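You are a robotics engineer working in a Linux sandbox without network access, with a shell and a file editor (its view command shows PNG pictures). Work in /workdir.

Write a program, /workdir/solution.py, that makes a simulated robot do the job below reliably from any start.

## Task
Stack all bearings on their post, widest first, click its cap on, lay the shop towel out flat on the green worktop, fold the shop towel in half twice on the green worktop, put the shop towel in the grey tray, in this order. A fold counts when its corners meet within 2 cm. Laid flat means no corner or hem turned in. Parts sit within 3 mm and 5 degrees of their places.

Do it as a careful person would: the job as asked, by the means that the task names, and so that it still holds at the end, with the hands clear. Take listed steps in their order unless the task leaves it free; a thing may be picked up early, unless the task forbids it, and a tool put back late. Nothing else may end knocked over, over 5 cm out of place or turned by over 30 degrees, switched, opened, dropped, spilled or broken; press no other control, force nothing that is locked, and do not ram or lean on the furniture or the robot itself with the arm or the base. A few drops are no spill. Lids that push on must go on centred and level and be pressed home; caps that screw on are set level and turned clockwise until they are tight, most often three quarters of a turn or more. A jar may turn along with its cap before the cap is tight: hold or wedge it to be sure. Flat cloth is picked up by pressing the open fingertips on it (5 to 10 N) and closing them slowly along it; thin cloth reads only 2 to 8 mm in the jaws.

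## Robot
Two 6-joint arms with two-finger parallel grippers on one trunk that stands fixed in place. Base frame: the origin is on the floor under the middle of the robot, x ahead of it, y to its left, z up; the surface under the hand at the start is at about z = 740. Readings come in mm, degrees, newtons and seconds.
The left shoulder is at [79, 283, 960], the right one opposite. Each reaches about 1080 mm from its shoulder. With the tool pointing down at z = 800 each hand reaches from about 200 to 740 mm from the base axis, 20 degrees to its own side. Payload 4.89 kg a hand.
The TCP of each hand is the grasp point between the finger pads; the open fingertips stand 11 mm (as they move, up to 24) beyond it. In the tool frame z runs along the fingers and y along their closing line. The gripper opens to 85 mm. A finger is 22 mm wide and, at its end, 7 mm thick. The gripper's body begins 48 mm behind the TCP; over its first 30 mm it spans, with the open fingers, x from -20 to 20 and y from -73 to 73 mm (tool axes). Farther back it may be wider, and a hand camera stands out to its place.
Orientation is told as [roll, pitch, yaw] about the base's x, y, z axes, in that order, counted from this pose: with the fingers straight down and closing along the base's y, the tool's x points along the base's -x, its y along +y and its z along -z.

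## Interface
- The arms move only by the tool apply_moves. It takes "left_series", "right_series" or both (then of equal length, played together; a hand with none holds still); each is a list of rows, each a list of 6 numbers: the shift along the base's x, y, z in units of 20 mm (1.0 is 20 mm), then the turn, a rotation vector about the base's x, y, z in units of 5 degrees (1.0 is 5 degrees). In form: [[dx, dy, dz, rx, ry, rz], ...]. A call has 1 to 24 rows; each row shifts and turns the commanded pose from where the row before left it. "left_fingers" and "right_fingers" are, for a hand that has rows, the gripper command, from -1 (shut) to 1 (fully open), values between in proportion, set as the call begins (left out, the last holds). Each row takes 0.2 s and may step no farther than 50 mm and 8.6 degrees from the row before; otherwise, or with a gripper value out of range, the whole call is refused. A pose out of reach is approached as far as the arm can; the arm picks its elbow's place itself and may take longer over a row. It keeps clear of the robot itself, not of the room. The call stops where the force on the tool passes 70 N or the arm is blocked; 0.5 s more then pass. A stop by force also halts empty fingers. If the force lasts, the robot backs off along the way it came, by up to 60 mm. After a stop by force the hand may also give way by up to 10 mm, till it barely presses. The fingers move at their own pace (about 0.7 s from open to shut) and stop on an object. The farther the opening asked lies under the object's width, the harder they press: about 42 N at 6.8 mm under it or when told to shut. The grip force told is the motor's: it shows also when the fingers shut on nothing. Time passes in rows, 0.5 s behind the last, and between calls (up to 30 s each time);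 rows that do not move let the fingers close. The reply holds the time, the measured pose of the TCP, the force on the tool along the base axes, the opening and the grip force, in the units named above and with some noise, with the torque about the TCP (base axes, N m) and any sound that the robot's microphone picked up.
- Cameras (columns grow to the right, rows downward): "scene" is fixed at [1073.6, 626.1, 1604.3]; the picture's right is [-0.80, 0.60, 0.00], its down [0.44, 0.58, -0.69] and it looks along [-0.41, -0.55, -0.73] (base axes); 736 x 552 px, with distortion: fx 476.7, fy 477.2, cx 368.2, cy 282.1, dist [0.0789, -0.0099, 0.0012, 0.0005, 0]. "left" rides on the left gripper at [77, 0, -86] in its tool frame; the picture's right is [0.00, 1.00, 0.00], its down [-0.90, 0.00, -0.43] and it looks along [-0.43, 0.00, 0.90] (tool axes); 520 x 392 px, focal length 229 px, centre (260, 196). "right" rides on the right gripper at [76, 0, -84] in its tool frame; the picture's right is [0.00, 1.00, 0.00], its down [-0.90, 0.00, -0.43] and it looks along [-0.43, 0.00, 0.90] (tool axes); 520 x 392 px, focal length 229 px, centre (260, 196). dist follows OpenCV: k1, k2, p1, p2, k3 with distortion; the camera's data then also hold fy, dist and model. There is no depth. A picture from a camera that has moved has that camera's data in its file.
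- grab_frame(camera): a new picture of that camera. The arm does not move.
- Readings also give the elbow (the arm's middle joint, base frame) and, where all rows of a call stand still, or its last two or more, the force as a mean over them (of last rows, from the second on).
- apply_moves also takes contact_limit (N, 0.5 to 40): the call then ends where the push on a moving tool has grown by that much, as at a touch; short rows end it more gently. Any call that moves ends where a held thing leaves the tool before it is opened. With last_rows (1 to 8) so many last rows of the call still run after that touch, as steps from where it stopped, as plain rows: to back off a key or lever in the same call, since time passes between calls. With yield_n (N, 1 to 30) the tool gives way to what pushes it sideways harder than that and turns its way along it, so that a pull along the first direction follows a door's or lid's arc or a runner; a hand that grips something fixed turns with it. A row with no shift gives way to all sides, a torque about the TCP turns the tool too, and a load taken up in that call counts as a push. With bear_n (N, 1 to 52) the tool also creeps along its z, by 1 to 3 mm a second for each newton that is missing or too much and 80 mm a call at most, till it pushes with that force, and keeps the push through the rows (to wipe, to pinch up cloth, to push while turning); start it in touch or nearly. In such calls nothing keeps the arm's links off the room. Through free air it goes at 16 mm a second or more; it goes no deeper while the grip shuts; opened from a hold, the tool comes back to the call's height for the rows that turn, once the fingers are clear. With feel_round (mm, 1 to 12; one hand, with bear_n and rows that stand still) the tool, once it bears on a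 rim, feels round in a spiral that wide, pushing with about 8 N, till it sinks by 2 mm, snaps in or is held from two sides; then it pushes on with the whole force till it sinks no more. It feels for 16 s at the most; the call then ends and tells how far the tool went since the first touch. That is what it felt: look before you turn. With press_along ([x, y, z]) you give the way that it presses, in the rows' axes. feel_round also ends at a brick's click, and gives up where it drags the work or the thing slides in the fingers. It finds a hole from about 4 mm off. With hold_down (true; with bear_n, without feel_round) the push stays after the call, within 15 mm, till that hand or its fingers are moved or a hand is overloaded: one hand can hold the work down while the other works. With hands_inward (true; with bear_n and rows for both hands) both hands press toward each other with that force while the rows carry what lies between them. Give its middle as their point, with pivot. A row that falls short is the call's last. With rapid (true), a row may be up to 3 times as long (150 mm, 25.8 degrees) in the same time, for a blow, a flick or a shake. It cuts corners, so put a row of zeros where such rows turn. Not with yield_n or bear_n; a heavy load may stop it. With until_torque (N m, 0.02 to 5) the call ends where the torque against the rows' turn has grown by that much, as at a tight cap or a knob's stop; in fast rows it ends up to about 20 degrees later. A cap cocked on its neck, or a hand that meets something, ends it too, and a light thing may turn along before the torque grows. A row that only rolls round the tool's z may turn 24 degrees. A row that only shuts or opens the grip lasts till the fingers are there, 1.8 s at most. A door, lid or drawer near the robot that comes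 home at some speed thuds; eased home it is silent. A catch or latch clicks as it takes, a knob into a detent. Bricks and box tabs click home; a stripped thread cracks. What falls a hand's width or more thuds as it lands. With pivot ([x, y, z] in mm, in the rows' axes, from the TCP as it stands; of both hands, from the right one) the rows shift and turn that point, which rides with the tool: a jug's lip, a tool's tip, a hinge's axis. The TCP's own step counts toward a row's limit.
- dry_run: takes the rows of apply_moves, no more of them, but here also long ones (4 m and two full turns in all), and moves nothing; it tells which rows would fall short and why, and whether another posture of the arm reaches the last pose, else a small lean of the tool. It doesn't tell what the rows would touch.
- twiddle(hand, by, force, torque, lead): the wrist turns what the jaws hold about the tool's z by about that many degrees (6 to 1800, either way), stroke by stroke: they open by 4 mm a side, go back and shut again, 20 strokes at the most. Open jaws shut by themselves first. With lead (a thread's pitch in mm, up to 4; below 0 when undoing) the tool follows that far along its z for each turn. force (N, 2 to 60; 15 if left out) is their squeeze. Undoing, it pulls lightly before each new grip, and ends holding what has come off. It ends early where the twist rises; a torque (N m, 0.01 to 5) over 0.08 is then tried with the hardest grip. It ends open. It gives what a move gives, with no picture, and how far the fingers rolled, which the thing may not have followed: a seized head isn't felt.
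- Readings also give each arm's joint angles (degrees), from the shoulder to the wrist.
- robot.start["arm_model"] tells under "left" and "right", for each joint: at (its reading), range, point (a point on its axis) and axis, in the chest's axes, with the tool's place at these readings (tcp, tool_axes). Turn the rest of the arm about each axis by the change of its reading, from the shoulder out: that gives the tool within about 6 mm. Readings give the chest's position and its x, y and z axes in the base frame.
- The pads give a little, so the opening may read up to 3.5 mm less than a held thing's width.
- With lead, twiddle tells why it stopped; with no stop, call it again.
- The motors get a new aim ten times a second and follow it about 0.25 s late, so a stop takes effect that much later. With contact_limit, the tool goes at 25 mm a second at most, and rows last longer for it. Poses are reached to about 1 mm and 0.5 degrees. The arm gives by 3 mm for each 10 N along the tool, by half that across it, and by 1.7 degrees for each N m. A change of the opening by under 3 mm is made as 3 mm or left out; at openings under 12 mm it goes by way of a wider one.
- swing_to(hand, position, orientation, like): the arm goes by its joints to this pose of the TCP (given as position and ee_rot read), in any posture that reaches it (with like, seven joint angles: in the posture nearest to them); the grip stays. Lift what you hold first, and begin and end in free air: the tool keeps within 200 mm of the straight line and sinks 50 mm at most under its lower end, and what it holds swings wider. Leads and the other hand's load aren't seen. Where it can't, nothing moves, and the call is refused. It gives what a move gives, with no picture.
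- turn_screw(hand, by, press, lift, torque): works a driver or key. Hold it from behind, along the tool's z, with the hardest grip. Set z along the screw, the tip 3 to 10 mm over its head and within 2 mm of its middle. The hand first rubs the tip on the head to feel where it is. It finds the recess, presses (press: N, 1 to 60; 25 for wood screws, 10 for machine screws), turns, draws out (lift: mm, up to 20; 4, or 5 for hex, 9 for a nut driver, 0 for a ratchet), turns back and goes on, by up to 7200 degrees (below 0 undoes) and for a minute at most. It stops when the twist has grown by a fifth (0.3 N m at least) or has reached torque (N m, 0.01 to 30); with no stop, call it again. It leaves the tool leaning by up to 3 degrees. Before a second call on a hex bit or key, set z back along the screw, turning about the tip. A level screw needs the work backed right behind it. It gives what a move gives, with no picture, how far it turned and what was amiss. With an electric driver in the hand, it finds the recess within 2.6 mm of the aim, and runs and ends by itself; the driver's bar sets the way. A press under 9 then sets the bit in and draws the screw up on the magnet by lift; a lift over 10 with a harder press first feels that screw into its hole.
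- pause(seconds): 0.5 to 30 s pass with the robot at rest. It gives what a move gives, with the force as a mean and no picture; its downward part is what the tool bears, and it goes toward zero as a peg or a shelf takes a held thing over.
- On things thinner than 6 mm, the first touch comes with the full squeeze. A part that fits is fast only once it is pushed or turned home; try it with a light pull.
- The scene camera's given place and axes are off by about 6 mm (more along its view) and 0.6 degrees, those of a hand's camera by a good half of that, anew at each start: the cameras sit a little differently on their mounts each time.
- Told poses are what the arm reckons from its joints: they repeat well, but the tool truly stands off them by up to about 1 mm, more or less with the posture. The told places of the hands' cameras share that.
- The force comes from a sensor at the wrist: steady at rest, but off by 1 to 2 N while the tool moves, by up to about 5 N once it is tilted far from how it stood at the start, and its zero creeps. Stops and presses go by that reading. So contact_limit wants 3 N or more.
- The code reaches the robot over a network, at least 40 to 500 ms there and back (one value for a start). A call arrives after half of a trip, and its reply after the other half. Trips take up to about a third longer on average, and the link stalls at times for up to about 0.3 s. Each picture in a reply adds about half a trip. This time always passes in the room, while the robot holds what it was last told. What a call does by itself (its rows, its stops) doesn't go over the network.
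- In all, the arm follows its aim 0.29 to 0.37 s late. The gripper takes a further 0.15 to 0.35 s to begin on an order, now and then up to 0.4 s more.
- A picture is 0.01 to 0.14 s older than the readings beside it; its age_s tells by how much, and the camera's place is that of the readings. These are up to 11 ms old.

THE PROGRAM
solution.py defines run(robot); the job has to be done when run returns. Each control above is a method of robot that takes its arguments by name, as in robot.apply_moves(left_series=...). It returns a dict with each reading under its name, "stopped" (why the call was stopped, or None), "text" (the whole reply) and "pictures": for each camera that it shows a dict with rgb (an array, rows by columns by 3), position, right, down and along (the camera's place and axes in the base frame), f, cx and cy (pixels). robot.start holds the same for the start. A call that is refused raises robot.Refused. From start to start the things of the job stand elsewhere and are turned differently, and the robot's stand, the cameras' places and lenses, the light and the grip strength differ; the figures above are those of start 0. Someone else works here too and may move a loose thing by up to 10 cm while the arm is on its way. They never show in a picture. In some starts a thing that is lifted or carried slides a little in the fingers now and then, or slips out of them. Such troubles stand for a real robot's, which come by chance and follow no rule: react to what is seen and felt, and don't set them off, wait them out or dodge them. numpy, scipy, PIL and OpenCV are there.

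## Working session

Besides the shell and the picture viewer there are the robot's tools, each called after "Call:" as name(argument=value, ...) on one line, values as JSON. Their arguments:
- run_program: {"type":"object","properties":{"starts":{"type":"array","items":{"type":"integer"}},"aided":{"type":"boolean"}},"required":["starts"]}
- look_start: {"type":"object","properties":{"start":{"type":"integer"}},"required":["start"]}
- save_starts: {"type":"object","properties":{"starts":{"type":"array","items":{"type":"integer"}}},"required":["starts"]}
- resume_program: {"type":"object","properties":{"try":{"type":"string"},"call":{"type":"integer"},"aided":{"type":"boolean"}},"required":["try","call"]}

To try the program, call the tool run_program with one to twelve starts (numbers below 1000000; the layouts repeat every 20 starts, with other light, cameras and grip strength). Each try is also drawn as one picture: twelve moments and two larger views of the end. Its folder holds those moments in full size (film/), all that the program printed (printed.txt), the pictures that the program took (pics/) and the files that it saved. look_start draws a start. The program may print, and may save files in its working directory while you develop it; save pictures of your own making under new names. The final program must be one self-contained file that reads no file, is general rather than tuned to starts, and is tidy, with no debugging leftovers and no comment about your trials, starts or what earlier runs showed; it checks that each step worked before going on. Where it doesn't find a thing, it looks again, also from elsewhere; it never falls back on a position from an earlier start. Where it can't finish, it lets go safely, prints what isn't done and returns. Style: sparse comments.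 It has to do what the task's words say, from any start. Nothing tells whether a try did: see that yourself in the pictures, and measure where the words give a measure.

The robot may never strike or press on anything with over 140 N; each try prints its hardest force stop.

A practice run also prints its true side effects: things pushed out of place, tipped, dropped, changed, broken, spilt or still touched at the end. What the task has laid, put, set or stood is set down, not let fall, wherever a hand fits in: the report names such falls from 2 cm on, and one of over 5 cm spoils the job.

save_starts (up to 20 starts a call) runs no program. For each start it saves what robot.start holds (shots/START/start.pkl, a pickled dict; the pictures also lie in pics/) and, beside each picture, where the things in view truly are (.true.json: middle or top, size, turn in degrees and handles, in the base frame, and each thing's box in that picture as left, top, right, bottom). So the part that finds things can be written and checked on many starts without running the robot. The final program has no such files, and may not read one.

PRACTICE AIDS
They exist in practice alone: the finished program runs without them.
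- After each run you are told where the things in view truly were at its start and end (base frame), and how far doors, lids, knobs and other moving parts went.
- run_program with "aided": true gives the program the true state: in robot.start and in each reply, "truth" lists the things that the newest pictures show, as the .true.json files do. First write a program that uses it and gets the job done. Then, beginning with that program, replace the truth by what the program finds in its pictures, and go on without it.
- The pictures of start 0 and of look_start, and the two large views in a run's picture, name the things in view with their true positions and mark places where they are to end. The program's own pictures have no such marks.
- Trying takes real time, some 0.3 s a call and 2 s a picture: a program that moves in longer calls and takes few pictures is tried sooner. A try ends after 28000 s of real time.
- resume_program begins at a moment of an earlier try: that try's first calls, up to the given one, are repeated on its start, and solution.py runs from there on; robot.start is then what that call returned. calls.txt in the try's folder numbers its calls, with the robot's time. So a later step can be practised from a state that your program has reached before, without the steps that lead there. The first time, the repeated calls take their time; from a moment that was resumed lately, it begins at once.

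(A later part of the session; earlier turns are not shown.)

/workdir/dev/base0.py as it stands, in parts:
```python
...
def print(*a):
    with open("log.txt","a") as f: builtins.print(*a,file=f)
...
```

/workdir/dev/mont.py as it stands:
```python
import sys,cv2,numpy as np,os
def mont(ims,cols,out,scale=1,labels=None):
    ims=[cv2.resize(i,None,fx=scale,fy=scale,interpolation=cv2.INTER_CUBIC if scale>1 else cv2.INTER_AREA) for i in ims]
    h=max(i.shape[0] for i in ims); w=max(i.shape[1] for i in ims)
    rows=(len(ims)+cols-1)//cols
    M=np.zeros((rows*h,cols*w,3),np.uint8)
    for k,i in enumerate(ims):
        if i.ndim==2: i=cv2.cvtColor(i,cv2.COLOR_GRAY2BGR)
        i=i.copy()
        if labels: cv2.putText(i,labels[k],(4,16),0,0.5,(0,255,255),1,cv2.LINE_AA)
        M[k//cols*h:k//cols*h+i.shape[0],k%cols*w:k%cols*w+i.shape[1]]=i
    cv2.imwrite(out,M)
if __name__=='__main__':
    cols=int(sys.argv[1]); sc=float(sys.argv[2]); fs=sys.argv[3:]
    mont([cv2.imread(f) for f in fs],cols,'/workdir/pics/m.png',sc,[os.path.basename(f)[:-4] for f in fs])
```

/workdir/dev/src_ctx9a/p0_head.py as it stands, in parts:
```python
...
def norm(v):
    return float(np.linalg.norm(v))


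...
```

```bash
cd /workdir && cat src/p6*.py src/p7*.py
```

```text
LAYER = 1.4
HOVER = 150.0
TOUCH = TOP + tip_reach(0)
SQUARE = np.array([(1, 1), (1, -1), (-1, -1), (-1, 1)])
PARK = {"left": pose((430, 470), 1050), "right": pose((430, -520), 1050)}


def hold_at(point, inward, depth=19.0, width=44.0, layers=1, kind=None, worth=0.0):
    """A pinch at the towel's outline: one finger just outside it, the other pushing cloth against it."""
    return Item(point=point, inward=inward, xy=point + depth * inward, width=width, layers=layers, kind=kind,
                worth=worth, step=(layers - 0.6) * LAYER * (depth < width / 2))


class ClothHands:
    """What the two hands do with cloth."""

    def __init__(self, rig, bench):
        self.rig, self.bench = rig, bench

    @property
    def spot(self):
        """Where the open towel is to lie."""
        return self.bench.place_for(max(425, self.bench.front + 25) + TOWEL / 2, TOWEL / 2 * SQUARE)

    def rise(self, hands=HANDS):
        low = {hand: at_height(p, TOUCH + HOVER) for hand in hands if (p := self.rig.pose(hand))[2] < TOUCH + HOVER - 12}
        if low:
            self.rig.follow({hand: [p] for hand, p in low.items()})

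    def go(self, poses, openings=None):
        """Up above the post, then across."""
        self.rise(poses)
        return self.rig.travel(poses, openings)

    def glide(self, ends, rows):
        """Moves from pose to pose in a number of rows, starting and ending gently."""
        starts = {hand: self.rig.pose(hand) for hand in ends}
        return self.rig.follow({h: starts[h] + eased(rows)[:, None] * (p - starts[h]) for h, p in ends.items()})

    def survey(self, layers=1, place=None, views=()):
        """The towel as seen from above, with any views already taken; if it is not all in sight, the worktop is searched."""
        rig, bench = self.rig, self.bench
        x, y = self.spot if place is None else place
        views, z = list(views), bench.floor((x, y)) + 0.6 + LAYER * layers
        for stand in pose((max(x - 70, 380), y), 1090, pitch=8), pose((min(x + 190, 760), y), 1070, pitch=5):
            self.go({"left": PARK["left"], "right": stand}, WIDE_OPEN)
            views.append(rig.look("right"))
        bench.find_tray(views)
        cloth = Cloth(Plan(views, (bench.front - 20, y - 330), (x + 380, y + 330), z))
        if not cloth.whole:
            views += overview(rig)
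            half = bench.worktop.sides / 2 + 20
            cloth = Cloth(Plan(views, bench.worktop.centre - half, bench.worktop.centre + half, z))
        dbg_views("survey", views, spot=(x, y), front=bench.front, mount=rig.mount, z=z)
        dbg_towel("survey")
        if not cloth.found:
            raise Unfinished("the towel is not in sight")
        dbg("survey", _COUNT["survey"], rig.state["clock"], cloth.cover, cloth.fill, np.round(cloth.sides), np.array([c.blunt for c in cloth.frame]), cloth.box.centre, heading(cloth.box.axes[0]), bench.clearance(cloth.edge).min())
        dbg_cloth(cloth)
        return cloth

    def stances(self, hand, hold, later=0.0):
        """Poses for a pinch, the outer finger lower by the cloth's thickness; first the one that suits a later turn."""
        middle = self.rig.neutral_yaw(hand, hold.xy) - later / 2
        yaw = middle + wrap(heading(hold.inward) + 90 - middle, 180)
        lean = np.degrees(hold.step / (hold.width + 7))
        poses = [pose(hold.xy, self.bench.floor(hold.xy) + tip_reach(0), y, roll=lean * (direction(y + 90) @ hold.inward))
                 for y in (yaw, yaw - 180 * np.sign(yaw - middle))]
        return [p for p in poses if abs(p[5] - middle) + abs(later) / 2 < 172 and self.bench.clear(p, hold.width)]

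    def arrange(self, holds, later=None, sequel=None):
        """Poses for taking the holds such that the arms can also follow the sequel, or None."""
        options = [self.stances(hand, hold, (later or {}).get(hand, 0.0)) for hand, hold in holds.items()]
        for choice in itertools.product(*options):
            poses = dict(zip(holds, choice))
            after = sequel(poses) if sequel else dict.fromkeys(poses, ())
            if after and self.rig.reaches({hand: [shifted(p, dz=HOVER), p, *after[hand]] for hand, p in poses.items()}):
                return poses
        return None

    def hover(self, poses, openings):
        return self.go({hand: shifted(p, dz=HOVER) for hand, p in poses.items()}, openings)

    def pinch(self, holds, poses, attempts=2):
        """From above, presses the fingertips on the cloth and shuts them; True if every hand has cloth."""
        rig, todo = self.rig, dict(poses)
        for attempt in range(attempts):
            widths = {hand: holds[hand].width + 8 * attempt for hand in todo}
            near = {h: shifted(p, dz=4 + LAYER * holds[h].layers + tip_reach(widths[h]) - tip_reach(0)) for h, p in todo.items()}
            rig.move({hand: shifted(p, dz=22) for hand, p in near.items()}, widths, step=32)
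            rig.move(near, step=8, contact_limit=14)
            rig.stay(todo, 6, bear_n=8)
            if any(rig.pose(hand)[2] > p[2] + 22 for hand, p in todo.items()):
                return False
            rig.stay(todo, 3, dict.fromkeys(todo, 0), bear_n=8)
            rig.move({hand: shifted(p, dz=14) for hand, p in todo.items()}, dict.fromkeys(todo, 0), step=8)
            if any(rig.opening(hand) > 4.5 for hand in todo):
                rig.stay(todo, 3, dict.fromkeys(todo, 0))
            todo = {h: shifted(p, *(3 * holds[h].inward)) for h, p in todo.items() if not self.has_cloth(h)}
            if not todo:
                return True
        return False

    def has_cloth(self, hand):
        return self.rig.opening(hand) > 0.95

    def let_go(self, hands, opening=32):
        self.rig.grip(dict.fromkeys(hands, opening))
        self.rise(hands)

    def smooth(self, corner, layers=1):
        """With one fingertip, strokes a corner outward just above the cloth and pats it down."""
        rig, straight = self.rig, unit(corner.tip - corner.end - 8 * corner.inward)
        hands = sorted(HANDS, key=lambda hand: -SIDE[hand] * straight[1])
        for hand, swerve, width in itertools.product(hands, (0, 25, -25), (60, -60)):
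            out = turned(straight, swerve)
            end = corner.tip - 13 * straight
            back = -max(42, 2 * corner.blunt + 14) * out
            hold = hold_at(end, -np.sign(width) * out, abs(width) / 2 + 3.5, abs(width))
            hold.step = 11.0
            poses = self.arrange({hand: hold}, sequel=lambda p: {hand: [shifted(p[hand], *back)]})
            if not poses:
                continue
            low = shifted(poses[hand], dz=hold.step / 2 + tip_reach(hold.width) - tip_reach(0) + 3.2 + layers * LAYER)
            dbg("smooth", corner.tip, corner.blunt, hand, swerve, width)
            if self.hover({hand: shifted(low, *back)}, {hand: hold.width}):
                if rig.move({hand: [shifted(low, *back, dz=dz) for dz in (40, 10, 0)]}) and rig.move({hand: low}, step=10):
                    rig.stay([hand], 3, bear_n=3, press_along=DOWN)
                rig.move({hand: [shifted(low, dz=dz) for dz in (6, 30)]})
                self.go({hand: PARK[hand]})
            return True
        return False

    def slide(self, cloth, goal, angle, layers):
        """Presses the towel with both hands and slides it to the goal, turning it where there is room."""
        rig, start = self.rig, cloth.box.centre
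        lever = np.array([0.0, 130.0] if layers == 1 else [70.0, 55.0] if angle < 45 else [-70.0, 55.0])
        low = TOP + tip_reach(30) + layers * LAYER - 1.5
        outline = (cloth.edge[::15] - start).T

        def stages(via):
            legs = ((start, 0), (via, 0), (via, angle), (goal, angle))
            return [(start, 0.0)] + [(a + t * (b - a), u + t * (v - u)) for (a, u), (b, v) in zip(legs, legs[1:])
                                     for t in eased(2 + int(norm(b - a) / 22 + abs(v - u) / 7))]

        def bother(via):
            room = [self.bench.clearance(middle + turned(outline[..., None], a)).min() for middle, a in stages(via)]
            return np.maximum(0, 14 - np.array(room)).sum() + 0.05 * (norm(via - start) + norm(goal - via))

        vias = [goal] + [start + shift for shift in itertools.product(range(-90, 181, 30), range(-90, 121, 15))]
        for via in sorted(vias, key=bother)[:10] + [goal]:
            ways = {hand: [pose(middle + SIDE[hand] * turned(lever, a - angle), low, heading(lever) + a - angle - 90 - 90 * SIDE[hand])
                           for middle, a in stages(via)] for hand in HANDS}
            if rig.reaches({hand: [shifted(way[0], dz=HOVER), *way[::3], way[-1]] for hand, way in ways.items()}):
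                dbg("slide", start, via, goal, angle, bother(via))
                if not self.hover({hand: way[0] for hand, way in ways.items()}, dict.fromkeys(HANDS, 30)):
                    return False
                if rig.move({hand: [shifted(way[0], dz=dz) for dz in (40, 10, 0)] for hand, way in ways.items()}, step=24):
                    rig.follow(ways)
                rig.move({hand: [shifted(rig.pose(hand), dz=dz) for dz in (20, HOVER)] for hand in HANDS})
                return True
        return False


def is_open(cloth):
    return cloth.cover > 0.9 and min(cloth.sides) > 0.92 * TOWEL and max(cloth.sides) < 1.05 * TOWEL


def is_flat(cloth):
    return (is_open(cloth) and cloth.cover > 0.95 and min(cloth.sides) > 0.955 * TOWEL
            and all(corner.blunt < 9.5 for corner in cloth.frame))


class Spreader(ClothHands):
    """Lays the towel out flat: takes it by two points, stretches it in the air and draws it out, till it is."""

    def __init__(self, rig, bench):
        super().__init__(rig, bench)
        self.chance = np.random.default_rng(1)
        self.placed, self.released = [], []
        self.doubt = 0.05

    def holds(self, cloth):
        """Places to take the towel by: its corners, as far as they are known, and points of its outline."""
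        corners = [hold_at(c.tip, c.inward, kind=c.kind, worth=min(c.quality, 0.7) / 0.7)
                   for c in cloth.corners if c.quality > 0.36]
        if is_open(cloth):
            sure = [any(norm(hold.point - c.tip) < 20 for hold in corners) for c in cloth.frame]
            return [hold_at(c.end, c.inward, kind=k % 2, worth=max(0.0, 0.7 - c.blunt / 35) + 0.3 * sure[k])
                    for k, c in enumerate(cloth.frame)], []
        for place, kind in self.placed:
            near = cloth.edge[np.linalg.norm(cloth.edge - place, axis=1) < 45]
            if len(near) and all(norm(c.point - place) > 60 for c in corners):
                point = min(near[::3], key=lambda p: cloth.around(p)[1])
                corners.append(hold_at(point, cloth.around(point)[0], 22, 50, kind=kind, worth=0.6))
        others = []
        for point in cloth.edge[::20]:
            inward, share = cloth.around(point)
            if share < 0.53 and all(norm(c.point - point) > 70 for c in corners):
                others.append(hold_at(point, inward, 22, 54, worth=0.5 - share))
        return corners, others

    def pairs(self, cloth):
        """Holds for the left and the right hand, and whether they turn the towel over; the most promising first."""
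        corners, others = self.holds(cloth)
        rated, luck = [], self.chance.normal(0, self.doubt)
        for a, b in itertools.combinations(corners + others, 2):
            chord, hem = b.xy - a.xy, a.kind is not None and b.kind is not None
            if norm(chord) < 150 or hem and (a.kind == b.kind or norm(chord) > TOWEL + 10):
                continue
            rating = a.worth + b.worth + min(norm(chord), 330) / 400
            rating -= 1.2 * (sum(any(norm(hold.xy - place) < 60 for place in self.released) for hold in (a, b)) == 2)
            if a.kind is not None:
                rating += 2.0 if hem else 0.8 * min(abs(unit(chord) @ perp(unit(cloth.centre - a.xy))), 0.55) / 0.55
            for left, right in ((a, b), (b, a)):
                across = unit(left.xy - right.xy)
                flips = (cloth.centre - left.xy) @ perp(across) < 0
                if across[1] > -0.35:
                    bonus = 0.25 * across[1] + flips * (0.7 * hem + luck) + self.chance.normal(0, 0.05)
                    rated.append((rating + bonus, {"left": left, "right": right}, flips))
        return [entry[1:] for entry in sorted(rated, key=lambda r: -r[0])]

    @staticmethod
    def turns(holds, flips):
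        """How far each wrist turns between taking the towel and laying it out."""
        chord = holds["left"].xy - holds["right"].xy
        slants = {hand: wrap(heading(hold.inward) - heading(chord) + 90) for hand, hold in holds.items()}
        return {hand: wrap(90 - heading(chord)) - 2 * angle * (flips and abs(angle) < 70) for hand, angle in slants.items()}

    def abreast(self, centre, z, span, angle, yaws):
        """Poses of the hands at the ends of a chord that points from the right hand to the left."""
        poses = {}
        for hand, yaw in yaws.items():
            xy = centre + SIDE[hand] * span / 2 * direction(angle)
            middle = self.rig.neutral_yaw(hand, xy)
            poses[hand] = pose(xy, z, np.clip(yaw, middle - 168, middle + 168))
        return poses

    def lifting(self, poses, turns):
        """The way from a pinch up to where the towel hangs free, across the place for it."""
        chord = (poses["left"] - poses["right"])[:2]
        start, angle, span = (poses["left"] + poses["right"])[:2] / 2, heading(chord), norm(chord)
        aloft, slack = self.spot - (150, 0), max(min(span, 300), 0.8 * span)
        path = [self.abreast(start + t * (aloft - start), TOUCH + 14 + min(1.0, 0.25 + t) * (TOWEL + 6),
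                             span + t * (slack - span), angle + t * wrap(90 - angle),
                             {hand: poses[hand][5] + t * turns[hand] for hand in HANDS}) for t in np.r_[0, eased(10)]]
        return {hand: [p[hand] for p in path] for hand in HANDS}

    def laying(self, span, yaws):
        """The way that draws the hanging towel out, away from the robot; it is shallow where the hem lands."""
        end = self.spot + (TOWEL / 2 - 24, 0)
        path = [self.abreast(end - ((1 - t) * (TOWEL + 60), 0),
                             TOUCH + np.interp(t, (0, 0.03, 0.27, 0.98), (TOWEL + 20, TOWEL + 2, TOWEL - 52, 14)),
                             min(span, np.interp(t, (0.45, 0.8), (span, TOWEL + 10))), 90, yaws) for t in np.r_[0, eased(22)]]
        return {hand: [p[hand] for p in path] for hand in yaws}

    def choose(self, cloth):
        """Holds, poses and wrist turns for spreading; one hand alone if the towel is folded or too far for the other."""
        folded = cloth.cover < 0.62 and cloth.fill > 0.87 and self.chance.random() < 0.8
        for holds, flips in [] if folded else self.pairs(cloth)[:16]:
            turns = self.turns(holds, flips)

            def sequel(poses):
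                up = self.lifting(poses, turns)
                down = self.laying(350, {hand: poses[hand][5] + turns[hand] for hand in HANDS})
                return {hand: [up[hand][5], up[hand][-1], down[hand][0], down[hand][-1]] for hand in HANDS}

            poses = self.arrange(holds, turns, sequel)
            if poses:
                dbg("spread", [(h.xy.round(), h.kind, round(float(h.worth), 2)) for h in holds.values()], np.round(list(turns.values())), flips)
                return holds, poses, turns
        top_layer = [hold_at(c.end, c.inward, 75, 64, 3) for c in cloth.frame]
        by_outline = sorted(itertools.chain(*self.holds(cloth)), key=lambda hold: -hold.worth)[:8]
        for hold, hand in itertools.product(top_layer + by_outline if folded else by_outline + top_layer, HANDS[::-1]):
            poses = self.arrange({hand: hold})
            if poses:
                dbg("spread alone", hand, hold.xy.round(), folded)
                return {hand: hold}, poses, {hand: -poses[hand][5]}
        raise Unfinished("the towel is out of reach")

    def stretch(self):
        """Draws the hands apart till the cloth is taut."""
        ends = {hand: self.rig.pose(hand) for hand in HANDS}
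        chord = (ends["left"] - ends["right"])[:2]
        extra = (1.4 * TOWEL - norm(chord)) / 2 * unit(chord)
        self.rig.move({hand: shifted(p, *(SIDE[hand] * extra)) for hand, p in ends.items()}, step=6, contact_limit=3.5)

    def spread(self, cloth):
        rig = self.rig
        holds, poses, turns = self.choose(cloth)
        self.placed, self.released = [], []
        self.doubt = min(self.doubt + 0.12, 0.9)
        if not self.hover(poses, {hand: hold.width for hand, hold in holds.items()}):
            return
        self.pinch(holds, poses, 3)
        if any(map(self.has_cloth, holds)):
            if len(holds) == 2:
                rig.follow(self.lifting(poses, turns))
            else:
                self.glide({hand: shifted(p, dz=TOWEL + 20) for hand, p in poses.items()}, 10)
        if len(holds) == 2 and all(map(self.has_cloth, holds)):
            self.stretch()
        holding = [hand for hand in holds if self.has_cloth(hand)]
        span = norm((rig.pose("left") - rig.pose("right"))[:2]) - 8 if len(holding) == 2 else 0.0
        dbg("   taut", span, holding)
        if len(holding) == 1:
            self.go({hand: PARK[hand] for hand in HANDS if hand not in holding}, None)
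        if holding:
            path = self.laying(span, {hand: poses[hand][5] + turns[hand] for hand in holding})
            self.glide({hand: way[0] for hand, way in path.items()}, 7)
            rig.follow({hand: way[:1] * 2 + way for hand, way in path.items()})
            self.released = [rig.pose(hand)[:2] for hand in holding]
            known = [hand for hand in holding if holds[hand].kind is not None and self.has_cloth(hand)]
            self.placed = [(rig.pose(hand)[:2] + (12, 12 * SIDE[hand]), holds[hand].kind) for hand in known if len(known) == 1]
        self.let_go(holds)

    def in_place(self, cloth):
        room = self.bench.clearance(self.spot + 1.96 * (cloth.edge - cloth.box.centre) / 2).min()
        return (self.bench.clearance(cloth.edge).min() > min(room - 6, 0) and abs(heading(cloth.box.axes[0])) < 6
                and abs(cloth.box.centre[0] - self.spot[0]) < 25 and abs(cloth.box.centre[1] - self.spot[1]) < 30)

    def flatten(self, tries):
        """Gives the towel as it lies flat, with the corners by which it was drawn out on its far side."""
        for _ in range(tries):
            cloth = self.survey()
            for pinched, limit in ((self.released, 9.5), ((), 9.5)):
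                rough = [c for c in cloth.frame if c.blunt > limit or any(norm(c.tip - place) < 70 for place in pinched)]
                if rough and is_open(cloth) and max(c.blunt for c in rough) < 60:
                    self.go(PARK)
                    for corner in rough:
                        self.smooth(corner)
                    cloth = self.survey()
            if is_flat(cloth) and self.released and not self.in_place(cloth):
                self.slide(cloth, self.spot, -heading(cloth.box.axes[0]), 1)
                cloth = self.survey()
            if is_flat(cloth) and self.released and self.in_place(cloth):
                return cloth
            self.spread(cloth)
        raise Unfinished("the towel does not lie flat")
```

```bash
cd /workdir && cat src/p8*.py src/p9*.py dev/m51.py dev/m50.py dev/dbg.py dev/build.sh
```

```text
# The height of a fold's way, and how far it has come, as shares of its length.
ARC = ((0, 0.1, 0.3, 0.4, 0.55, 1), (0, 0.09, 0.26, 0.28, 0.22, 0))
# How far a pinched hem comes to lie beyond the fingertips.
FLAP = 28.0
# From the middle of the folded towel to where its corners are held.
LEASH = 105.0


def has_size(cloth, length, width):
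    """Whether the towel lies as a clean rectangle of about this size."""
    sides = np.sort(cloth.box.sides)
    return abs(sides[1] - length) < 30 and abs(sides[0] - width) < 30 and cloth.fill > 0.86


class Folder(ClothHands):
    """Folds the towel away from the robot, turns it, folds it toward the robot and draws it into the tray."""

    @staticmethod
    def ends(cloth):
        """The near corners and the far corners, by hand."""
        return [dict(zip(HANDS, (cloth.frame[left], cloth.frame[right]))) for left, right in ((1, 0), (2, 3))]

    @staticmethod
    def arc(start, end, shares, hand):
        """Poses on the way of a fold: up and over, then low and flat, so that the top layer comes down taut."""
        a, b = tips(start), tips(end)
        way = []
        for s in shares:
            point = a + s * (b - a) + (0, -SIDE[hand] * 5 * min(1.0, 8 * s, 8 - 8 * s), norm(b - a) * np.interp(s, *ARC))
            way.append(by_tips(point, point[2], np.interp(s, (0.05, 0.8), (start[5], end[5])),
                               roll=np.interp(s, (0.5, 0.97), (start[3], end[3]))))
        return way

    def fold(self, movers, targets, layers):
        """Carries two corners onto the other two; gives where those were last seen, or None if no fold was made."""
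        rig, z = self.rig, TOP + layers * LAYER
        holds = {hand: hold_at(c.tip + min(c.blunt, 8) / 2 * c.inward, c.inward, 18, 44, layers) for hand, c in movers.items()}
        turns = {hand: wrap(heading(-targets[hand].inward) - heading(movers[hand].inward)) for hand in HANDS}
        span = norm(holds["left"].xy - holds["right"].xy) - 3

        def way(hand, start, tilt, shares):
            yaw, target = start[5] + turns[hand], targets[hand]
            point = target.tip + (FLAP, (norm(targets["left"].tip - targets["right"].tip) - span) / 2) @ target.hems
            return self.arc(start, by_tips(point, z + 20, yaw, roll=tilt * (direction(yaw + 90) @ target.inward)), shares, hand)

        def options(hand):
            stances = sorted(self.stances(hand, holds[hand], turns[hand]), key=lambda p: -SIDE[hand] * axes(p)[1, 0])
            for tilt, p in itertools.product((20, 10, 0), stances):
                landing = way(hand, p, tilt, np.linspace(0.6, 1, 9))
                if min(self.bench.gap(q, 14) for q in (*landing, backed(landing[-1], 35))) > 3:
                    if rig.reaches({hand: [shifted(p, dz=HOVER), p, *way(hand, p, tilt, (0.35, 0.8, 1.0))]}, alone=True):
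                        yield p, tilt

        choices = (dict(zip(HANDS, choice)) for choice in itertools.product(*(itertools.islice(options(hand), 2) for hand in HANDS)))
        choice = next((c for c in choices if rig.reaches(
            {hand: [shifted(p, dz=HOVER), p, *way(hand, p, tilt, (0.35, 0.8, 1.0))] for hand, (p, tilt) in c.items()})), None)
        dbg("fold", layers, choice and [(round(p[5]), tilt) for p, tilt in choice.values()])
        if not choice or not self.hover({hand: choice[hand][0] for hand in HANDS}, {hand: holds[hand].width for hand in HANDS}):
            return None
        views = {hand: rig.look(hand) for hand in HANDS}
        dbg_views("hover", views.values(), mount=rig.mount, movers=movers, targets=targets, z=z)
        seen = {hand: corner_seen(views[hand], movers[hand], z) for hand in HANDS}
        dbg_corners(rig, "before")
        dbg("   movers", *[(movers[h].tip, seen[h] and seen[h].shift, round(movers[h].blunt)) for h in HANDS])
        if not all(corner and norm(corner.tip - movers[hand].tip) < 14 for hand, corner in seen.items()):
            return None
        poses = {hand: shifted(choice[hand][0], *(seen[hand].tip - movers[hand].tip)) for hand in HANDS}
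        held = self.pinch(holds, poses, 1)
        dbg_views("pinched", [rig.look(hand) for hand in HANDS], mount=rig.mount)
        dbg_corners(rig, "pinched")
        dbg("   tips", *[tips(rig.pose(h)) for h in HANDS], *[rig.opening(h) for h in HANDS], rig.force("left"))
        if not held:
            self.let_go(HANDS, 50)
            return None
        starts, targets = {hand: rig.pose(hand) for hand in HANDS}, dict(targets)
        span = norm(tips(starts["left"]) - tips(starts["right"])) - 3
        for shares in (0.8 * eased(18), 0.8 + 0.14 * eased(4), (0.97, 1.0)):
            rig.follow({hand: way(hand, starts[hand], choice[hand][1], shares) for hand in HANDS})
            views = {hand: rig.look(hand) for hand in HANDS}
            dbg_views("mid", views.values(), mount=rig.mount, targets=targets, z=z)
            dbg_corners(rig, "mid")
            seen = {hand: corner_seen(views[hand], targets[hand], z) for hand in HANDS}
            dbg("   targets", *[(targets[h].tip, seen[h] and seen[h].shift, tips(rig.pose(h)), rig.opening(h)) for h in HANDS], rig.force("left"))
            for hand, corner in seen.items():
                if corner and shares[-1] < 1 and abs(corner.shift[0]) < (35 if shares[-1] < 0.9 else 16):
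                    targets[hand] = Item(**{**vars(corner), "tip": targets[hand].tip + corner.shift[0] * corner.hems[0]})
        rig.grip(dict.fromkeys(HANDS, 14))
        away = {hand: backed(rig.pose(hand), 35) for hand in HANDS}
        rig.move(away, step=12)
        rig.move({hand: pose(p, TOUCH + HOVER, p[5]) for hand, p in away.items()}, WIDE_OPEN)
        return targets

    def halve(self, cloth, layers):
        """Folds once; gives the towel as it then lies, or None if it did not come out right."""
        rig, width = self.rig, TOWEL / layers
        for _ in range(3):
            if layers == 2:
                goal = self.bench.place_for(self.spot[0], SQUARE * (TOWEL / 2, TOWEL / 4))
                angle = -90 * (cloth.box.sides[1] > cloth.box.sides[0]) - heading(cloth.box.axes[0])
                if abs(angle) > 8 or norm(cloth.box.centre - goal) > 25:
                    self.slide(cloth, goal, angle, layers)
                    cloth = self.survey(layers, goal)
                    dbg_gaps("slid")
            if not has_size(cloth, TOWEL, width):
                return None
            near, far = self.ends(cloth)
            targets = abs(cloth.box.sides[0] - TOWEL) < 30 and self.fold(*((near, far) if layers == 1 else (far, near)), layers)
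            if targets:
                place = cloth.box.centre + (TOWEL / 4 if layers == 1 else -TOWEL / 4, 0)
                cloth = self.survey(2 * layers, place, [rig.look(hand) for hand in HANDS])
                dbg_gaps(f"fold{layers}")
                if not has_size(cloth, width, TOWEL / 2):
                    return None
                ends = self.ends(cloth)[layers == 1]
                dbg("   ends", *[(targets[h].tip, c.tip, cloth.top_corner(c), round(c.blunt)) for h, c in ends.items()])
                self.go(PARK)
                for hand, corner in ends.items():
                    if layers == 1 or hand == "right":
                        self.smooth(corner, 2 * layers)
                self.go({hand: pose(c.tip + (60, 0), TOUCH + HOVER, -45 * SIDE[hand], 10) for hand, c in ends.items() if layers == 1 or hand == "right"}, None)
                rig.grip(WIDE_OPEN)
                cloth = self.survey(2 * layers, place, [rig.look(hand) for hand in (HANDS if layers == 1 else ["right"])])
                dbg_gaps(f"smoothed{layers}")
                dbg("   ends", *[(targets[h].tip, c.tip, cloth.top_corner(c), round(c.blunt)) for h, c in self.ends(cloth)[layers == 1].items()])
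                return cloth if has_size(cloth, width, TOWEL / 2) else None
            cloth = self.survey(layers, cloth.box.centre)
        return None

    def way_in(self, middle):
        """The diagonal along which to enter the tray from a place, and where to line up for it."""
        tray = self.bench.tray
        square = TOWEL / 4 * SQUARE @ tray.axes
        ways = [(way, tray.centre - 290 * way) for way in SQUARE @ tray.axes / np.sqrt(2)]
        return max(ways, key=lambda w: min(self.bench.clearance(w[1] + square).min(), 0) - 0.5 * norm(w[1] - middle))

    def drawing(self, start, outward):
        """Legs of the hand's way from a pinch at the towel's corners: swing round, line up, over the rim, and down."""
        tray, first = self.bench.tray, heading(outward)
        middle = start[:2] - LEASH * outward
        way, line_up = self.way_in(middle)
        if outside(tray, start) < 0:
            way = max(SQUARE @ tray.axes / np.sqrt(2), key=lambda w: w @ outward)
        last = first + wrap(heading(way) - first)

        def at(centre, angle, lift):
            return pose(centre + LEASH * direction(angle), TOUCH + lift, start[5] + angle - first)

        entry = [at(tray.centre - 100 * way, last, 62), at(tray.centre + 8 * way, last, 24)]
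        if outside(tray, start) < 0:
            return [at(middle, first, 55), at(tray.centre - 40 * way, last, 55), entry[1]]
        bearing = first + wrap(heading(line_up - middle + 60 * way) - first)
        swung = bearing + np.clip(wrap(last - bearing), -20, 20)
        swing = [at(middle + 0.25 * t * (line_up - middle), first + t * (swung - first), 14 + 41 * min(1, 2 * t)) for t in eased(16)]
        return [swing, at(line_up, last, 60), *entry]

    def draw_in(self, cloth, outward):
        """Takes the folded towel by its four corners and draws it into the tray; gives where those then point."""
        rig, bench = self.rig, self.bench
        corner = min(cloth.frame, key=lambda c: c.inward @ outward)
        outward = -corner.inward
        holds = {"right": hold_at(corner.tip + min(corner.blunt, 8) / 2 * corner.inward, corner.inward, 21, 50, 4)}
        legs = self.drawing(pose(holds["right"].xy, 0), outward)
        poses = self.arrange(holds, {"right": legs[-1][5]},
                             lambda p: {"right": [np.atleast_2d(leg)[-1] for leg in self.drawing(p["right"], outward)]})
        dbg("draw", corner.tip, outward, poses and poses["right"], legs[-1])
        watch = pose((bench.tray.centre[0], bench.tray.centre[1] + 560), 1120, -90, -25)
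        if not poses or not self.go({"left": watch, "right": shifted(poses["right"], dz=HOVER)}, {"right": 50}):
            return outward
        if self.pinch(holds, poses):
            dbg_corners(rig, "pinched")
            dbg_gaps("pinched")
            legs, yaw = self.drawing(rig.pose("right"), outward), rig.pose("right")[5]
            for _ in range(8):
                if not legs or not self.has_cloth("right"):
                    break
                leg = legs.pop(0)
                rig.follow({"right": leg}) if np.ndim(leg) == 2 else self.glide({"right": leg}, 10)
                views = [rig.look(hand) for hand in HANDS]
                dbg_views("draw", views, mount=rig.mount)
                dbg_gaps("leg")
                if bench.find_tray(views):
                    legs = self.drawing(rig.pose("right"), turned(outward, rig.pose("right")[5] - yaw))
            outward = turned(outward, rig.pose("right")[5] - yaw)
        self.let_go(["right"], 18)
        return outward

    def stow(self, cloth):
        """Puts the folded towel in the tray; True if it then lies there, still folded."""
        rig, bench, outward = self.rig, self.bench, -cloth.frame[0].inward
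        for _ in range(2):
            self.go({"right": pose(bench.tray.centre + (40, 0), 1060, pitch=15)}, {"right": 85})
            bench.find_tray([rig.look("right")])
            outward = self.draw_in(cloth, outward)
            place = rig.pose("right")[:2] - LEASH * outward
            self.go({"right": pose(place + (40, 0), TOUCH + HOVER, pitch=15)}, {"right": 85})
            cloth = self.survey(4, place, [rig.look("right")])
            dbg_gaps("tray")
            if not has_size(cloth, TOWEL / 2, TOWEL / 2):
                return False
            dbg("   in tray", outside(bench.tray, cloth.edge).max())
            if outside(bench.tray, cloth.edge).max() < 0:
                return True
        return False


def stack_and_cap(rig):
    job = StackJob(rig, find_bench(rig))
    for part in BEARINGS:
        job.stack(part)
    job.cap()
    job.rise()


def put_towel_away(rig):
    """Lays the towel out, folds it twice and stows it; begins anew if a step does not come out right."""
    bench = find_bench(rig)
    spreader, folder = Spreader(rig, bench), Folder(rig, bench)
    for _ in range(6):
        half = folder.halve(spreader.flatten(14), 1)
        quarter = half and folder.halve(half[0], 2)
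        if quarter and folder.stow(*quarter):
            return
        spreader.spread(spreader.survey())
    raise Unfinished("the towel is not folded in the tray")


def run(robot):
    rig = Rig(robot)
    try:
        stack_and_cap(rig)
        put_towel_away(rig)
    except (Unfinished, robot.Refused) as reason:
        print("Not done:", reason)
def run(robot):
    import traceback
    dbg(time.time()); dbg_truth(robot.start)
    rig = Rig(robot)
    try:
        bench = find_bench(rig)
        spreader, folder = Spreader(rig, bench), Folder(rig, bench)
        cloth = spreader.flatten(6); dbg('FLAT', rig.state['clock'], time.time())
        r = folder.halve(cloth, 1); dbg('HALF', bool(r))
        r = r and folder.halve(r, 2); dbg('QUARTER', bool(r))
        r = r and folder.stow(r); dbg('STOWED', r)
    except Exception as e:
        dbg('UNFINISHED', traceback.format_exc())
    dbg('END', rig.state['clock'], time.time())
def run(robot):
    import traceback
    dbg(time.time()); dbg_truth(robot.start)
    rig = Rig(robot)
    try:
        job = StackJob(rig, find_bench(rig))
        for part in BEARINGS: job.stack(part)
        job.cap(); job.rise()
        dbg('STACKED', rig.state['clock'], time.time())
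    except Exception as e:
        dbg('UNFINISHED', traceback.format_exc())
    try:
        bench = find_bench(rig)
        spreader, folder = Spreader(rig, bench), Folder(rig, bench)
        cloth = spreader.flatten(7); dbg('FLAT', rig.state['clock'], time.time())
        r = folder.halve(cloth, 1); dbg('HALF', bool(r))
        r = r and folder.halve(r[0], 2); dbg('QUARTER', bool(r))
        r = r and folder.stow(*r); dbg('STOWED', r)
    except Exception as e:
        dbg('UNFINISHED', traceback.format_exc())
    dbg('END', rig.state['clock'], time.time())
import builtins, pickle, time
import numpy as _np
_np.set_printoptions(precision=1, suppress=True, linewidth=220)
TRUTH = {}
def dbg(*a):
    with open("log.txt", "a") as f: builtins.print(*[round(float(x), 2) if isinstance(x, (float, _np.floating)) else x for x in a], file=f)
def dbg_if(c, *a):
    if c: dbg(*a)
def dbg_truth(r):
    t = r.get('truth') or []
    if isinstance(t, dict): t = t['things']
    for x in t: TRUTH[x['name']] = x
def dbg_towel(tag=''):
    t = TRUTH.get('shop towel')
    if t: dbg('   TRUE', tag, [[int(v) for v in c] for c in t['own_corners']], t['lies_open'], t['top_z'])
def dbg_move(rig, rows, fingers, options):
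    s = rig.state
    dbg('      mv', s['clock'], len(next(iter(rows.values()))), {k[0]: round(float(v)) for k, v in (fingers or {}).items()} or '', {k: v for k, v in options.items() if k != 'rapid'} or '',
        *[f"|{h[0]} {rig.pose(h)} F{rig.force(h)} o{s[h+'_opening']}/{s[h+'_finger_force']:.0f}" for h in rows], (s['stopped'] or '')[:110], *[f'{k}={v}' for k, v in s.items() if 'sound' in k or 'heard' in k])
_COUNT = {}
def dbg_save(tag, obj):
    _COUNT[tag] = _COUNT.get(tag, -1) + 1
    with open(f'{tag}_{_COUNT[tag]:02d}.pkl', 'wb') as f: pickle.dump((obj, dict(TRUTH)), f)
def dbg_views(tag, views, **extra):
    dbg_save(tag, dict(views=[(v.picture, v.tool, v.opening) for v in views], **extra))
def dbg_image(tag, rgb):
    import cv2
    _COUNT['i' + tag] = _COUNT.get('i' + tag, -1) + 1
    cv2.imwrite(f"{tag}_{_COUNT['i'+tag]:02d}.jpg", _np.clip(rgb, 0, 255).astype('uint8')[..., ::-1])
def draw_cloth(c, marks=(), truth=None):
    import cv2
    v = _np.clip(c.plan.rgb, 0, 255).astype('uint8').copy()
    P = lambda p: tuple(int(round(x)) for x in c.plan.cell(p[:2])[::-1])
    if c.found:
        cv2.polylines(v, [_np.array([P(p) for p in c.edge])], True, (255, 255, 255), 1)
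        for k in c.corners:
            cv2.putText(v, f'{k.quality:.2f}/{k.kind}', P(k.tip + (-6, -30)), 0, 0.7, (255, 255, 0) if k.quality > 0.45 else (0, 0, 0), 2)
        cv2.putText(v, f'{c.cover:.2f} {c.box.sides[0]:.0f}x{c.box.sides[1]:.0f}', (5, v.shape[0] - 10), 0, 0.8, (255, 255, 0), 2)
    t = truth or TRUTH.get('shop towel')
    if t:
        for i, p in enumerate(t['own_corners']): cv2.circle(v, P(p), 7, (0, 255, 255) if i % 2 else (255, 0, 255), 2)
    for p in marks: cv2.circle(v, P(p), 6, (0, 0, 255), -1)
    return v
def dbg_cloth(c, marks=()):
    dbg_image('cloth', draw_cloth(c, marks))
def dbg_peek(rig, tag):
    if 'truth' in rig.robot.start:
        dbg_truth(rig.robot.grab_frame(camera='scene')); dbg_towel(tag)
def dbg_corners(rig, tag):
    if 'truth' in rig.robot.start:
        for cam in ('right', 'left', 'scene'):
            r = rig.robot.grab_frame(camera=cam); dbg_truth(r)
            t = r.get('truth') or []
            if any(x['name'] == 'shop towel' for x in (t['things'] if isinstance(t, dict) else t)): break
        dbg_towel(tag)
        return _np.array(TRUTH['shop towel']['own_corners'])[:, :2]
def dbg_gaps(tag):
    t = TRUTH.get('shop towel')
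    if t:
        C = _np.array(t["own_corners"])
        dbg('GAPS', tag, _np.sort([_np.linalg.norm(C[i] - C[j]) for i in range(4) for j in range(i)]).round(), t['lies_open'])
def dbg_fit(tag, f, *a):
    t = TRUTH.get(f.part.name if f.part.name != 'cap' else 'keeper cap')
    c = (f.top + f.foot) / 2
    dbg('   FIT', tag, f.part.name[:5], 'n%02d' % _COUNT.get('look', -1), c, 'tilt', round(slant(f.normal)), 'score', getattr(f, 'score', 0.0), *(('err', c - t['centre'], 'ttilt', t.get('tilt')) if t else ()), *a)
#!/bin/bash
# usage: build.sh main.py  (debug build)
cd /workdir; cat dev/dbg.py src/p[0-8]*.py ${1:-src/p9_main.py} > solution.py; python3 -c "import ast;ast.parse(open('solution.py').read())"; date
```

```bash
cd /workdir && sed -n '/^class Bench/,/^def find_bench/p' src/p3_parts.py && sed -n '/^def find_bench/,/^$/p' src/p3_parts.py && grep -n "^def \|^class " src/p3_parts.py && cat dev/lg.sh && python3 - <<'E'
import pickle,glob
o,t=pickle.load(open(sorted(glob.glob('runs/029_start0/survey_*.pkl'))[-1],'rb'))
print(t['shop towel'])
E
```

```text
class Bench:
    """Where the worktop and the fixed things on it are, from an overview."""

    def __init__(self, views):
        area = (120, -1000), (1150, 700), TOP, 2.0
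        self.plan = plan = Plan(views, *area)
        bare = largest(morph(np.any([greens(Plan([view], *area).rgb) for view in views], 0), cv2.MORPH_OPEN, 5))
        if bare.sum() < 4e4:
            raise Unfinished("the green worktop is not in sight")
        cells = np.argwhere(bare)
        rows, columns = bare[bare.sum(1) > 100], bare[:, bare.sum(0) > 100]
        near = plan.place((np.percentile(columns.argmax(0), 25), np.percentile(rows.argmax(1), 25)))
        far = plan.place((cells[:, 0].max(), rows.shape[1] - np.percentile(rows[:, ::-1].argmax(1), 25)))
        self.front = near[0]
        self.worktop = Item(centre=(near + far) / 2, axes=np.eye(2), sides=far - near)
        self.places = plan.place(np.moveaxis(np.indices(bare.shape), 0, -1))
        covered = ~bare & morph(plan.seen, cv2.MORPH_ERODE, 7) & (outside(self.worktop, self.places) < -6)
        red, yellow, _ = chroma(plan.rgb, 2)
        warmth = red + yellow - np.median((red + yellow)[bare])
        towel = morph((red > 0.1) & (yellow < 0.5 * red), cv2.MORPH_OPEN, 3)
        towel = morph(largest(morph(towel, cv2.MORPH_CLOSE, 11)), cv2.MORPH_DILATE, 25)
        self.board = fit_box(views, BOARD, self.guesses(covered & ~towel & (warmth > 0.085) & (yellow > 0.05)))
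        self.tray = fit_box(views, TRAY, self.guesses(covered & (abs(warmth - 0.03) < 0.05)))
        other = covered & ~towel & (outside(self.board, self.places) > 45) & (outside(self.tray, self.places) > 15)
        self.room = 2.0 * ndimage.distance_transform_edt(~morph(other, cv2.MORPH_OPEN, 9))
        self.post = None
        self.find_post(views)

    def guesses(self, mask):
        mask = ndimage.binary_fill_holes(largest(morph(mask, cv2.MORPH_OPEN, 5)))
        if mask.sum() < 4000:
            raise Unfinished("the board or the tray is not in sight")
        steps = range(-120, 121, 20)
        return np.r_[rectangle(self.places[mask]).centre, 0] + list(itertools.product(steps, steps, range(0, 180, 9)))

    def floor(self, xy):
        return DECK if outside(self.board, xy) < 0 else TOP + TRAY.floor * (outside(self.tray, xy) < 0)

    def find_tray(self, views):
        """Notes the tray's new place and gives True, if the views show that it was moved."""
        known = np.r_[self.tray.centre, self.tray.yaw]
        steps = range(-112, 113, 16)
        near, far = (fit_box(views, TRAY, known + np.array(list(offsets)))
                     for offsets in ([(0, 0, 0)], itertools.product(steps, steps, range(-42, 43, 7))))
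        found = far if far.score > near.score + 0.03 else near
        moved = found.score > 0.12 and (norm(found.centre - known[:2]) > 12 or abs(found.yaw - known[2]) > 5)
        dbg("   tray", known, near.centre, near.score * 100, far.centre, far.score * 100, moved)
        if moved:
            self.tray = found
        return moved

    def find_post(self, views):
        """Notes the middle of the top of the post's foot, if the views show it."""
        guess = blue_disc(Plan(views, self.board.centre - 270, self.board.centre + 270, DECK + POST.foot, 1.5))
        post, clarity = fit_post(views, np.r_[guess, self.floor(guess) + POST.foot], 3.0)
        dbg("   post", post, clarity)
        if clarity > 0.12:
            self.post = post
        elif self.post is None:
            raise Unfinished("the post is not in sight")
        return clarity > 0.12

    def gap(self, p, opening, loose=(), post=True):
        """How far a hand at this pose keeps off the things on the worktop; loose ones are (place, radius, top)."""
        pads = [(x, way * (opening / 2 + 3.5), tip_reach(opening) - back, 4)
                for way in (1, -1) for x in (-7, 0, 7) for back in (4, 16, 30)]
        shape = np.vstack([pads, HAND_BALLS[1:]])
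        middles = p[:3] + shape[:, :3] @ axes(p).T
        xy = middles[:, :2]
        if post:
            loose = [*loose, *((self.post, radius, self.post[2] + top) for radius, top in POST.outline)]
        things = [(outside(self.board, xy), DECK), (abs(outside(self.tray, xy) + 3) - 3, RIM),
                  (self.plan.values(self.room, xy) + 0.5, TOP + 60),
                  *((np.linalg.norm(xy - place[:2], axis=1) - radius, top) for place, radius, top in loose)]
        return min((np.hypot(np.maximum(aside, 0), np.maximum(middles[:, 2] - top, 0)) - shape[:, 3]).min()
                   for aside, top in things)

    def clear(self, p, opening):
        return self.gap(p, opening) > 0.5

    def clearance(self, xy):
        """How far places on the worktop lie from the things on it and from its edge."""
        return np.min([outside(self.board, xy), outside(self.tray, xy), -outside(self.worktop, xy),
                       self.plan.values(self.room, xy)], 0)

    def place_for(self, x, outline):
        """A place for an outline between board and tray, as far toward the robot's middle as a margin allows."""
        edges = np.vstack([np.linspace(a, b, 20) for a, b in zip(outline, np.roll(outline, 1, 0))])
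        places = [np.array([x, y]) for y in np.arange(self.tray.centre[1] + 170, self.board.centre[1] - 140)]
        return max(places, key=lambda place: min(self.clearance(place + edges).min(), 40) - 0.02 * abs(place[1]))


def find_bench(rig):
def find_bench(rig):
    """Looks the worktop over, from other places if need be."""
    for shift in (0, 50):
        try:
            return Bench(overview(rig, shift))
        except Unfinished:
            continue
    return Bench(overview(rig, -70))
16:def spokes(normals, count=32):
24:def leaning(slopes):
29:def face_support(views, part, guesses):
42:def fit_face(views, part, top, spread, normal=UP, rounds=12):
52:def round_spots(views, low, high, count):
70:def cap_patch(view, near, within):
89:def fit_cap(views, near, within, axes_to_try=(UP,), upright=False):
109:def cap_at(centre, normal, misfit=0.0):
114:def held_cap(view, top):
128:def closed_end_first(views, cap):
139:def fit_post(views, place, spread=1.5):
157:def blue_disc(plan):
168:def fit_box(views, box, guesses):
194:def outside(box, xy):
200:def overview(rig, shift=0.0):
213:class Bench:
305:def find_bench(rig):
#!/bin/bash
# usage: lg.sh PATTERN dirs...
p=$1; shift
for d in "$@"; do echo "== $d"; grep -E "$p" $d/log.txt | sed 's/array(//g; s/np.float64(//g; s/\])/]/g; s/  */ /g; s/\. / /g; s/\.\]/]/g; s/\.,/,/g' | cut -c1-${W:-200}; done
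{'name': 'shop towel', 'centre': [648.0, -119.0, 742.0], 'corners': [[837.0, 38.0, 742.0], [482.0, 101.0, 756.0], [433.0, -283.0, 754.0], [814.0, -335.0, 753.0]], 'top_z': 756.0, 'own_corners': [[482.0, 101.0, 756.0], [845.0, 29.0, 752.0], [814.0, -335.0, 753.0], [433.0, -283.0, 754.0]], 'lies_open': 0.97}
```

```bash
cd /workdir && cat > dev/t_open.py <<'E'
import re,glob,ast,numpy as np
rows=[]
for f in glob.glob('runs/02[1-9]*/log.txt')+glob.glob('runs/03*/log.txt'):
    for l in open(f):
        m=re.match(r'\s*TRUE survey (\[\[.*\]\]) (\w+) ([\d.]+)',l)
        if m:
            C=np.array(ast.literal_eval(m[1]),float)
            s=[np.linalg.norm(C[i,:2]-C[(i+1)%4,:2]) for i in range(4)]
            d=[np.linalg.norm(C[0,:2]-C[2,:2]),np.linalg.norm(C[1,:2]-C[3,:2])]
            if min(s)>280: rows.append((m[2],min(s),min(d),C[:,2].max()-740,float(m[3])-740,f))
for v in ('True','False'):
    r=[x for x in rows if x[0]==v]
    print(v,len(r))
    for x in sorted(r,key=lambda x:x[2],reverse=v=='False')[:14]: print('  ',np.round(x[1:5]),x[5])
E
python3 dev/t_open.py
```

```text
True 0
False 0
```

```bash
cd /workdir && cat dev/load.py && cat dev/t_corners.py && ls runs/029*/survey_*.pkl | wc -l && ls runs/028*/survey_*.pkl | wc -l
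```

```text
import glob,sys,os,re
sys.path.insert(0,'/workdir/dev')
from mont import mont
exec(open('/workdir/dev/dbg.py').read())
def dbg(*a): print(*[round(float(x), 2) if isinstance(x, (float, _np.floating)) else x for x in a])
exec(''.join(open(f).read() for f in sorted(glob.glob('/workdir/src/p*.py'))))
def gains(run):
    d,T=pickle.load(open(run+'/overview_00.pkl','rb'))
    return {h:View(*d['views'][k]).balance() for k,h in enumerate(HANDS)}
def bal(v,g):
    return ({**v[0],'rgb':np.clip(v[0]['rgb']*g+0.5,0,255).astype('uint8')},v[1],v[2])
# crops of the four true corners from survey pkl files
exec(open('/workdir/dev/load.py').read())
tiles=[]
for f in sys.argv[1:]:
    d,T=pickle.load(open(f,'rb')); V=[View(*v).remounted(d['mount']['right']) for v in d['views'][-2:]]
    C=np.array(T['shop towel']['own_corners']); m=C.mean(0)
    for c in sorted(C,key=lambda c:(c[0]>m[0],c[1]>m[1])):
        q=c[:2]+12*unit(m[:2]-c[:2]); p=Plan(V,q-48,q+48,742,0.4); im=np.clip(p.rgb*1.2,0,255).astype('uint8').copy()
        v=min(V,key=lambda v:norm(v.origin-c)); a=v.on_plane(v.project(c),742)[:2]
        cv2.circle(im,[int(x) for x in p.cell(a)[::-1]],4,(0,255,255),1)
        cv2.putText(im,f.split('start')[1].replace('/survey','')[:-4]+' z%d'%c[2],(2,14),0,0.5,(255,255,0),1); tiles.append(im[:240,:240])
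while len(tiles)%8: tiles.append(tiles[0]*0)
cv2.imwrite('/workdir/pics/m.png',np.vstack([np.hstack(tiles[i:i+8]) for i in range(0,len(tiles),8)])[...,::-1])
138
85
```

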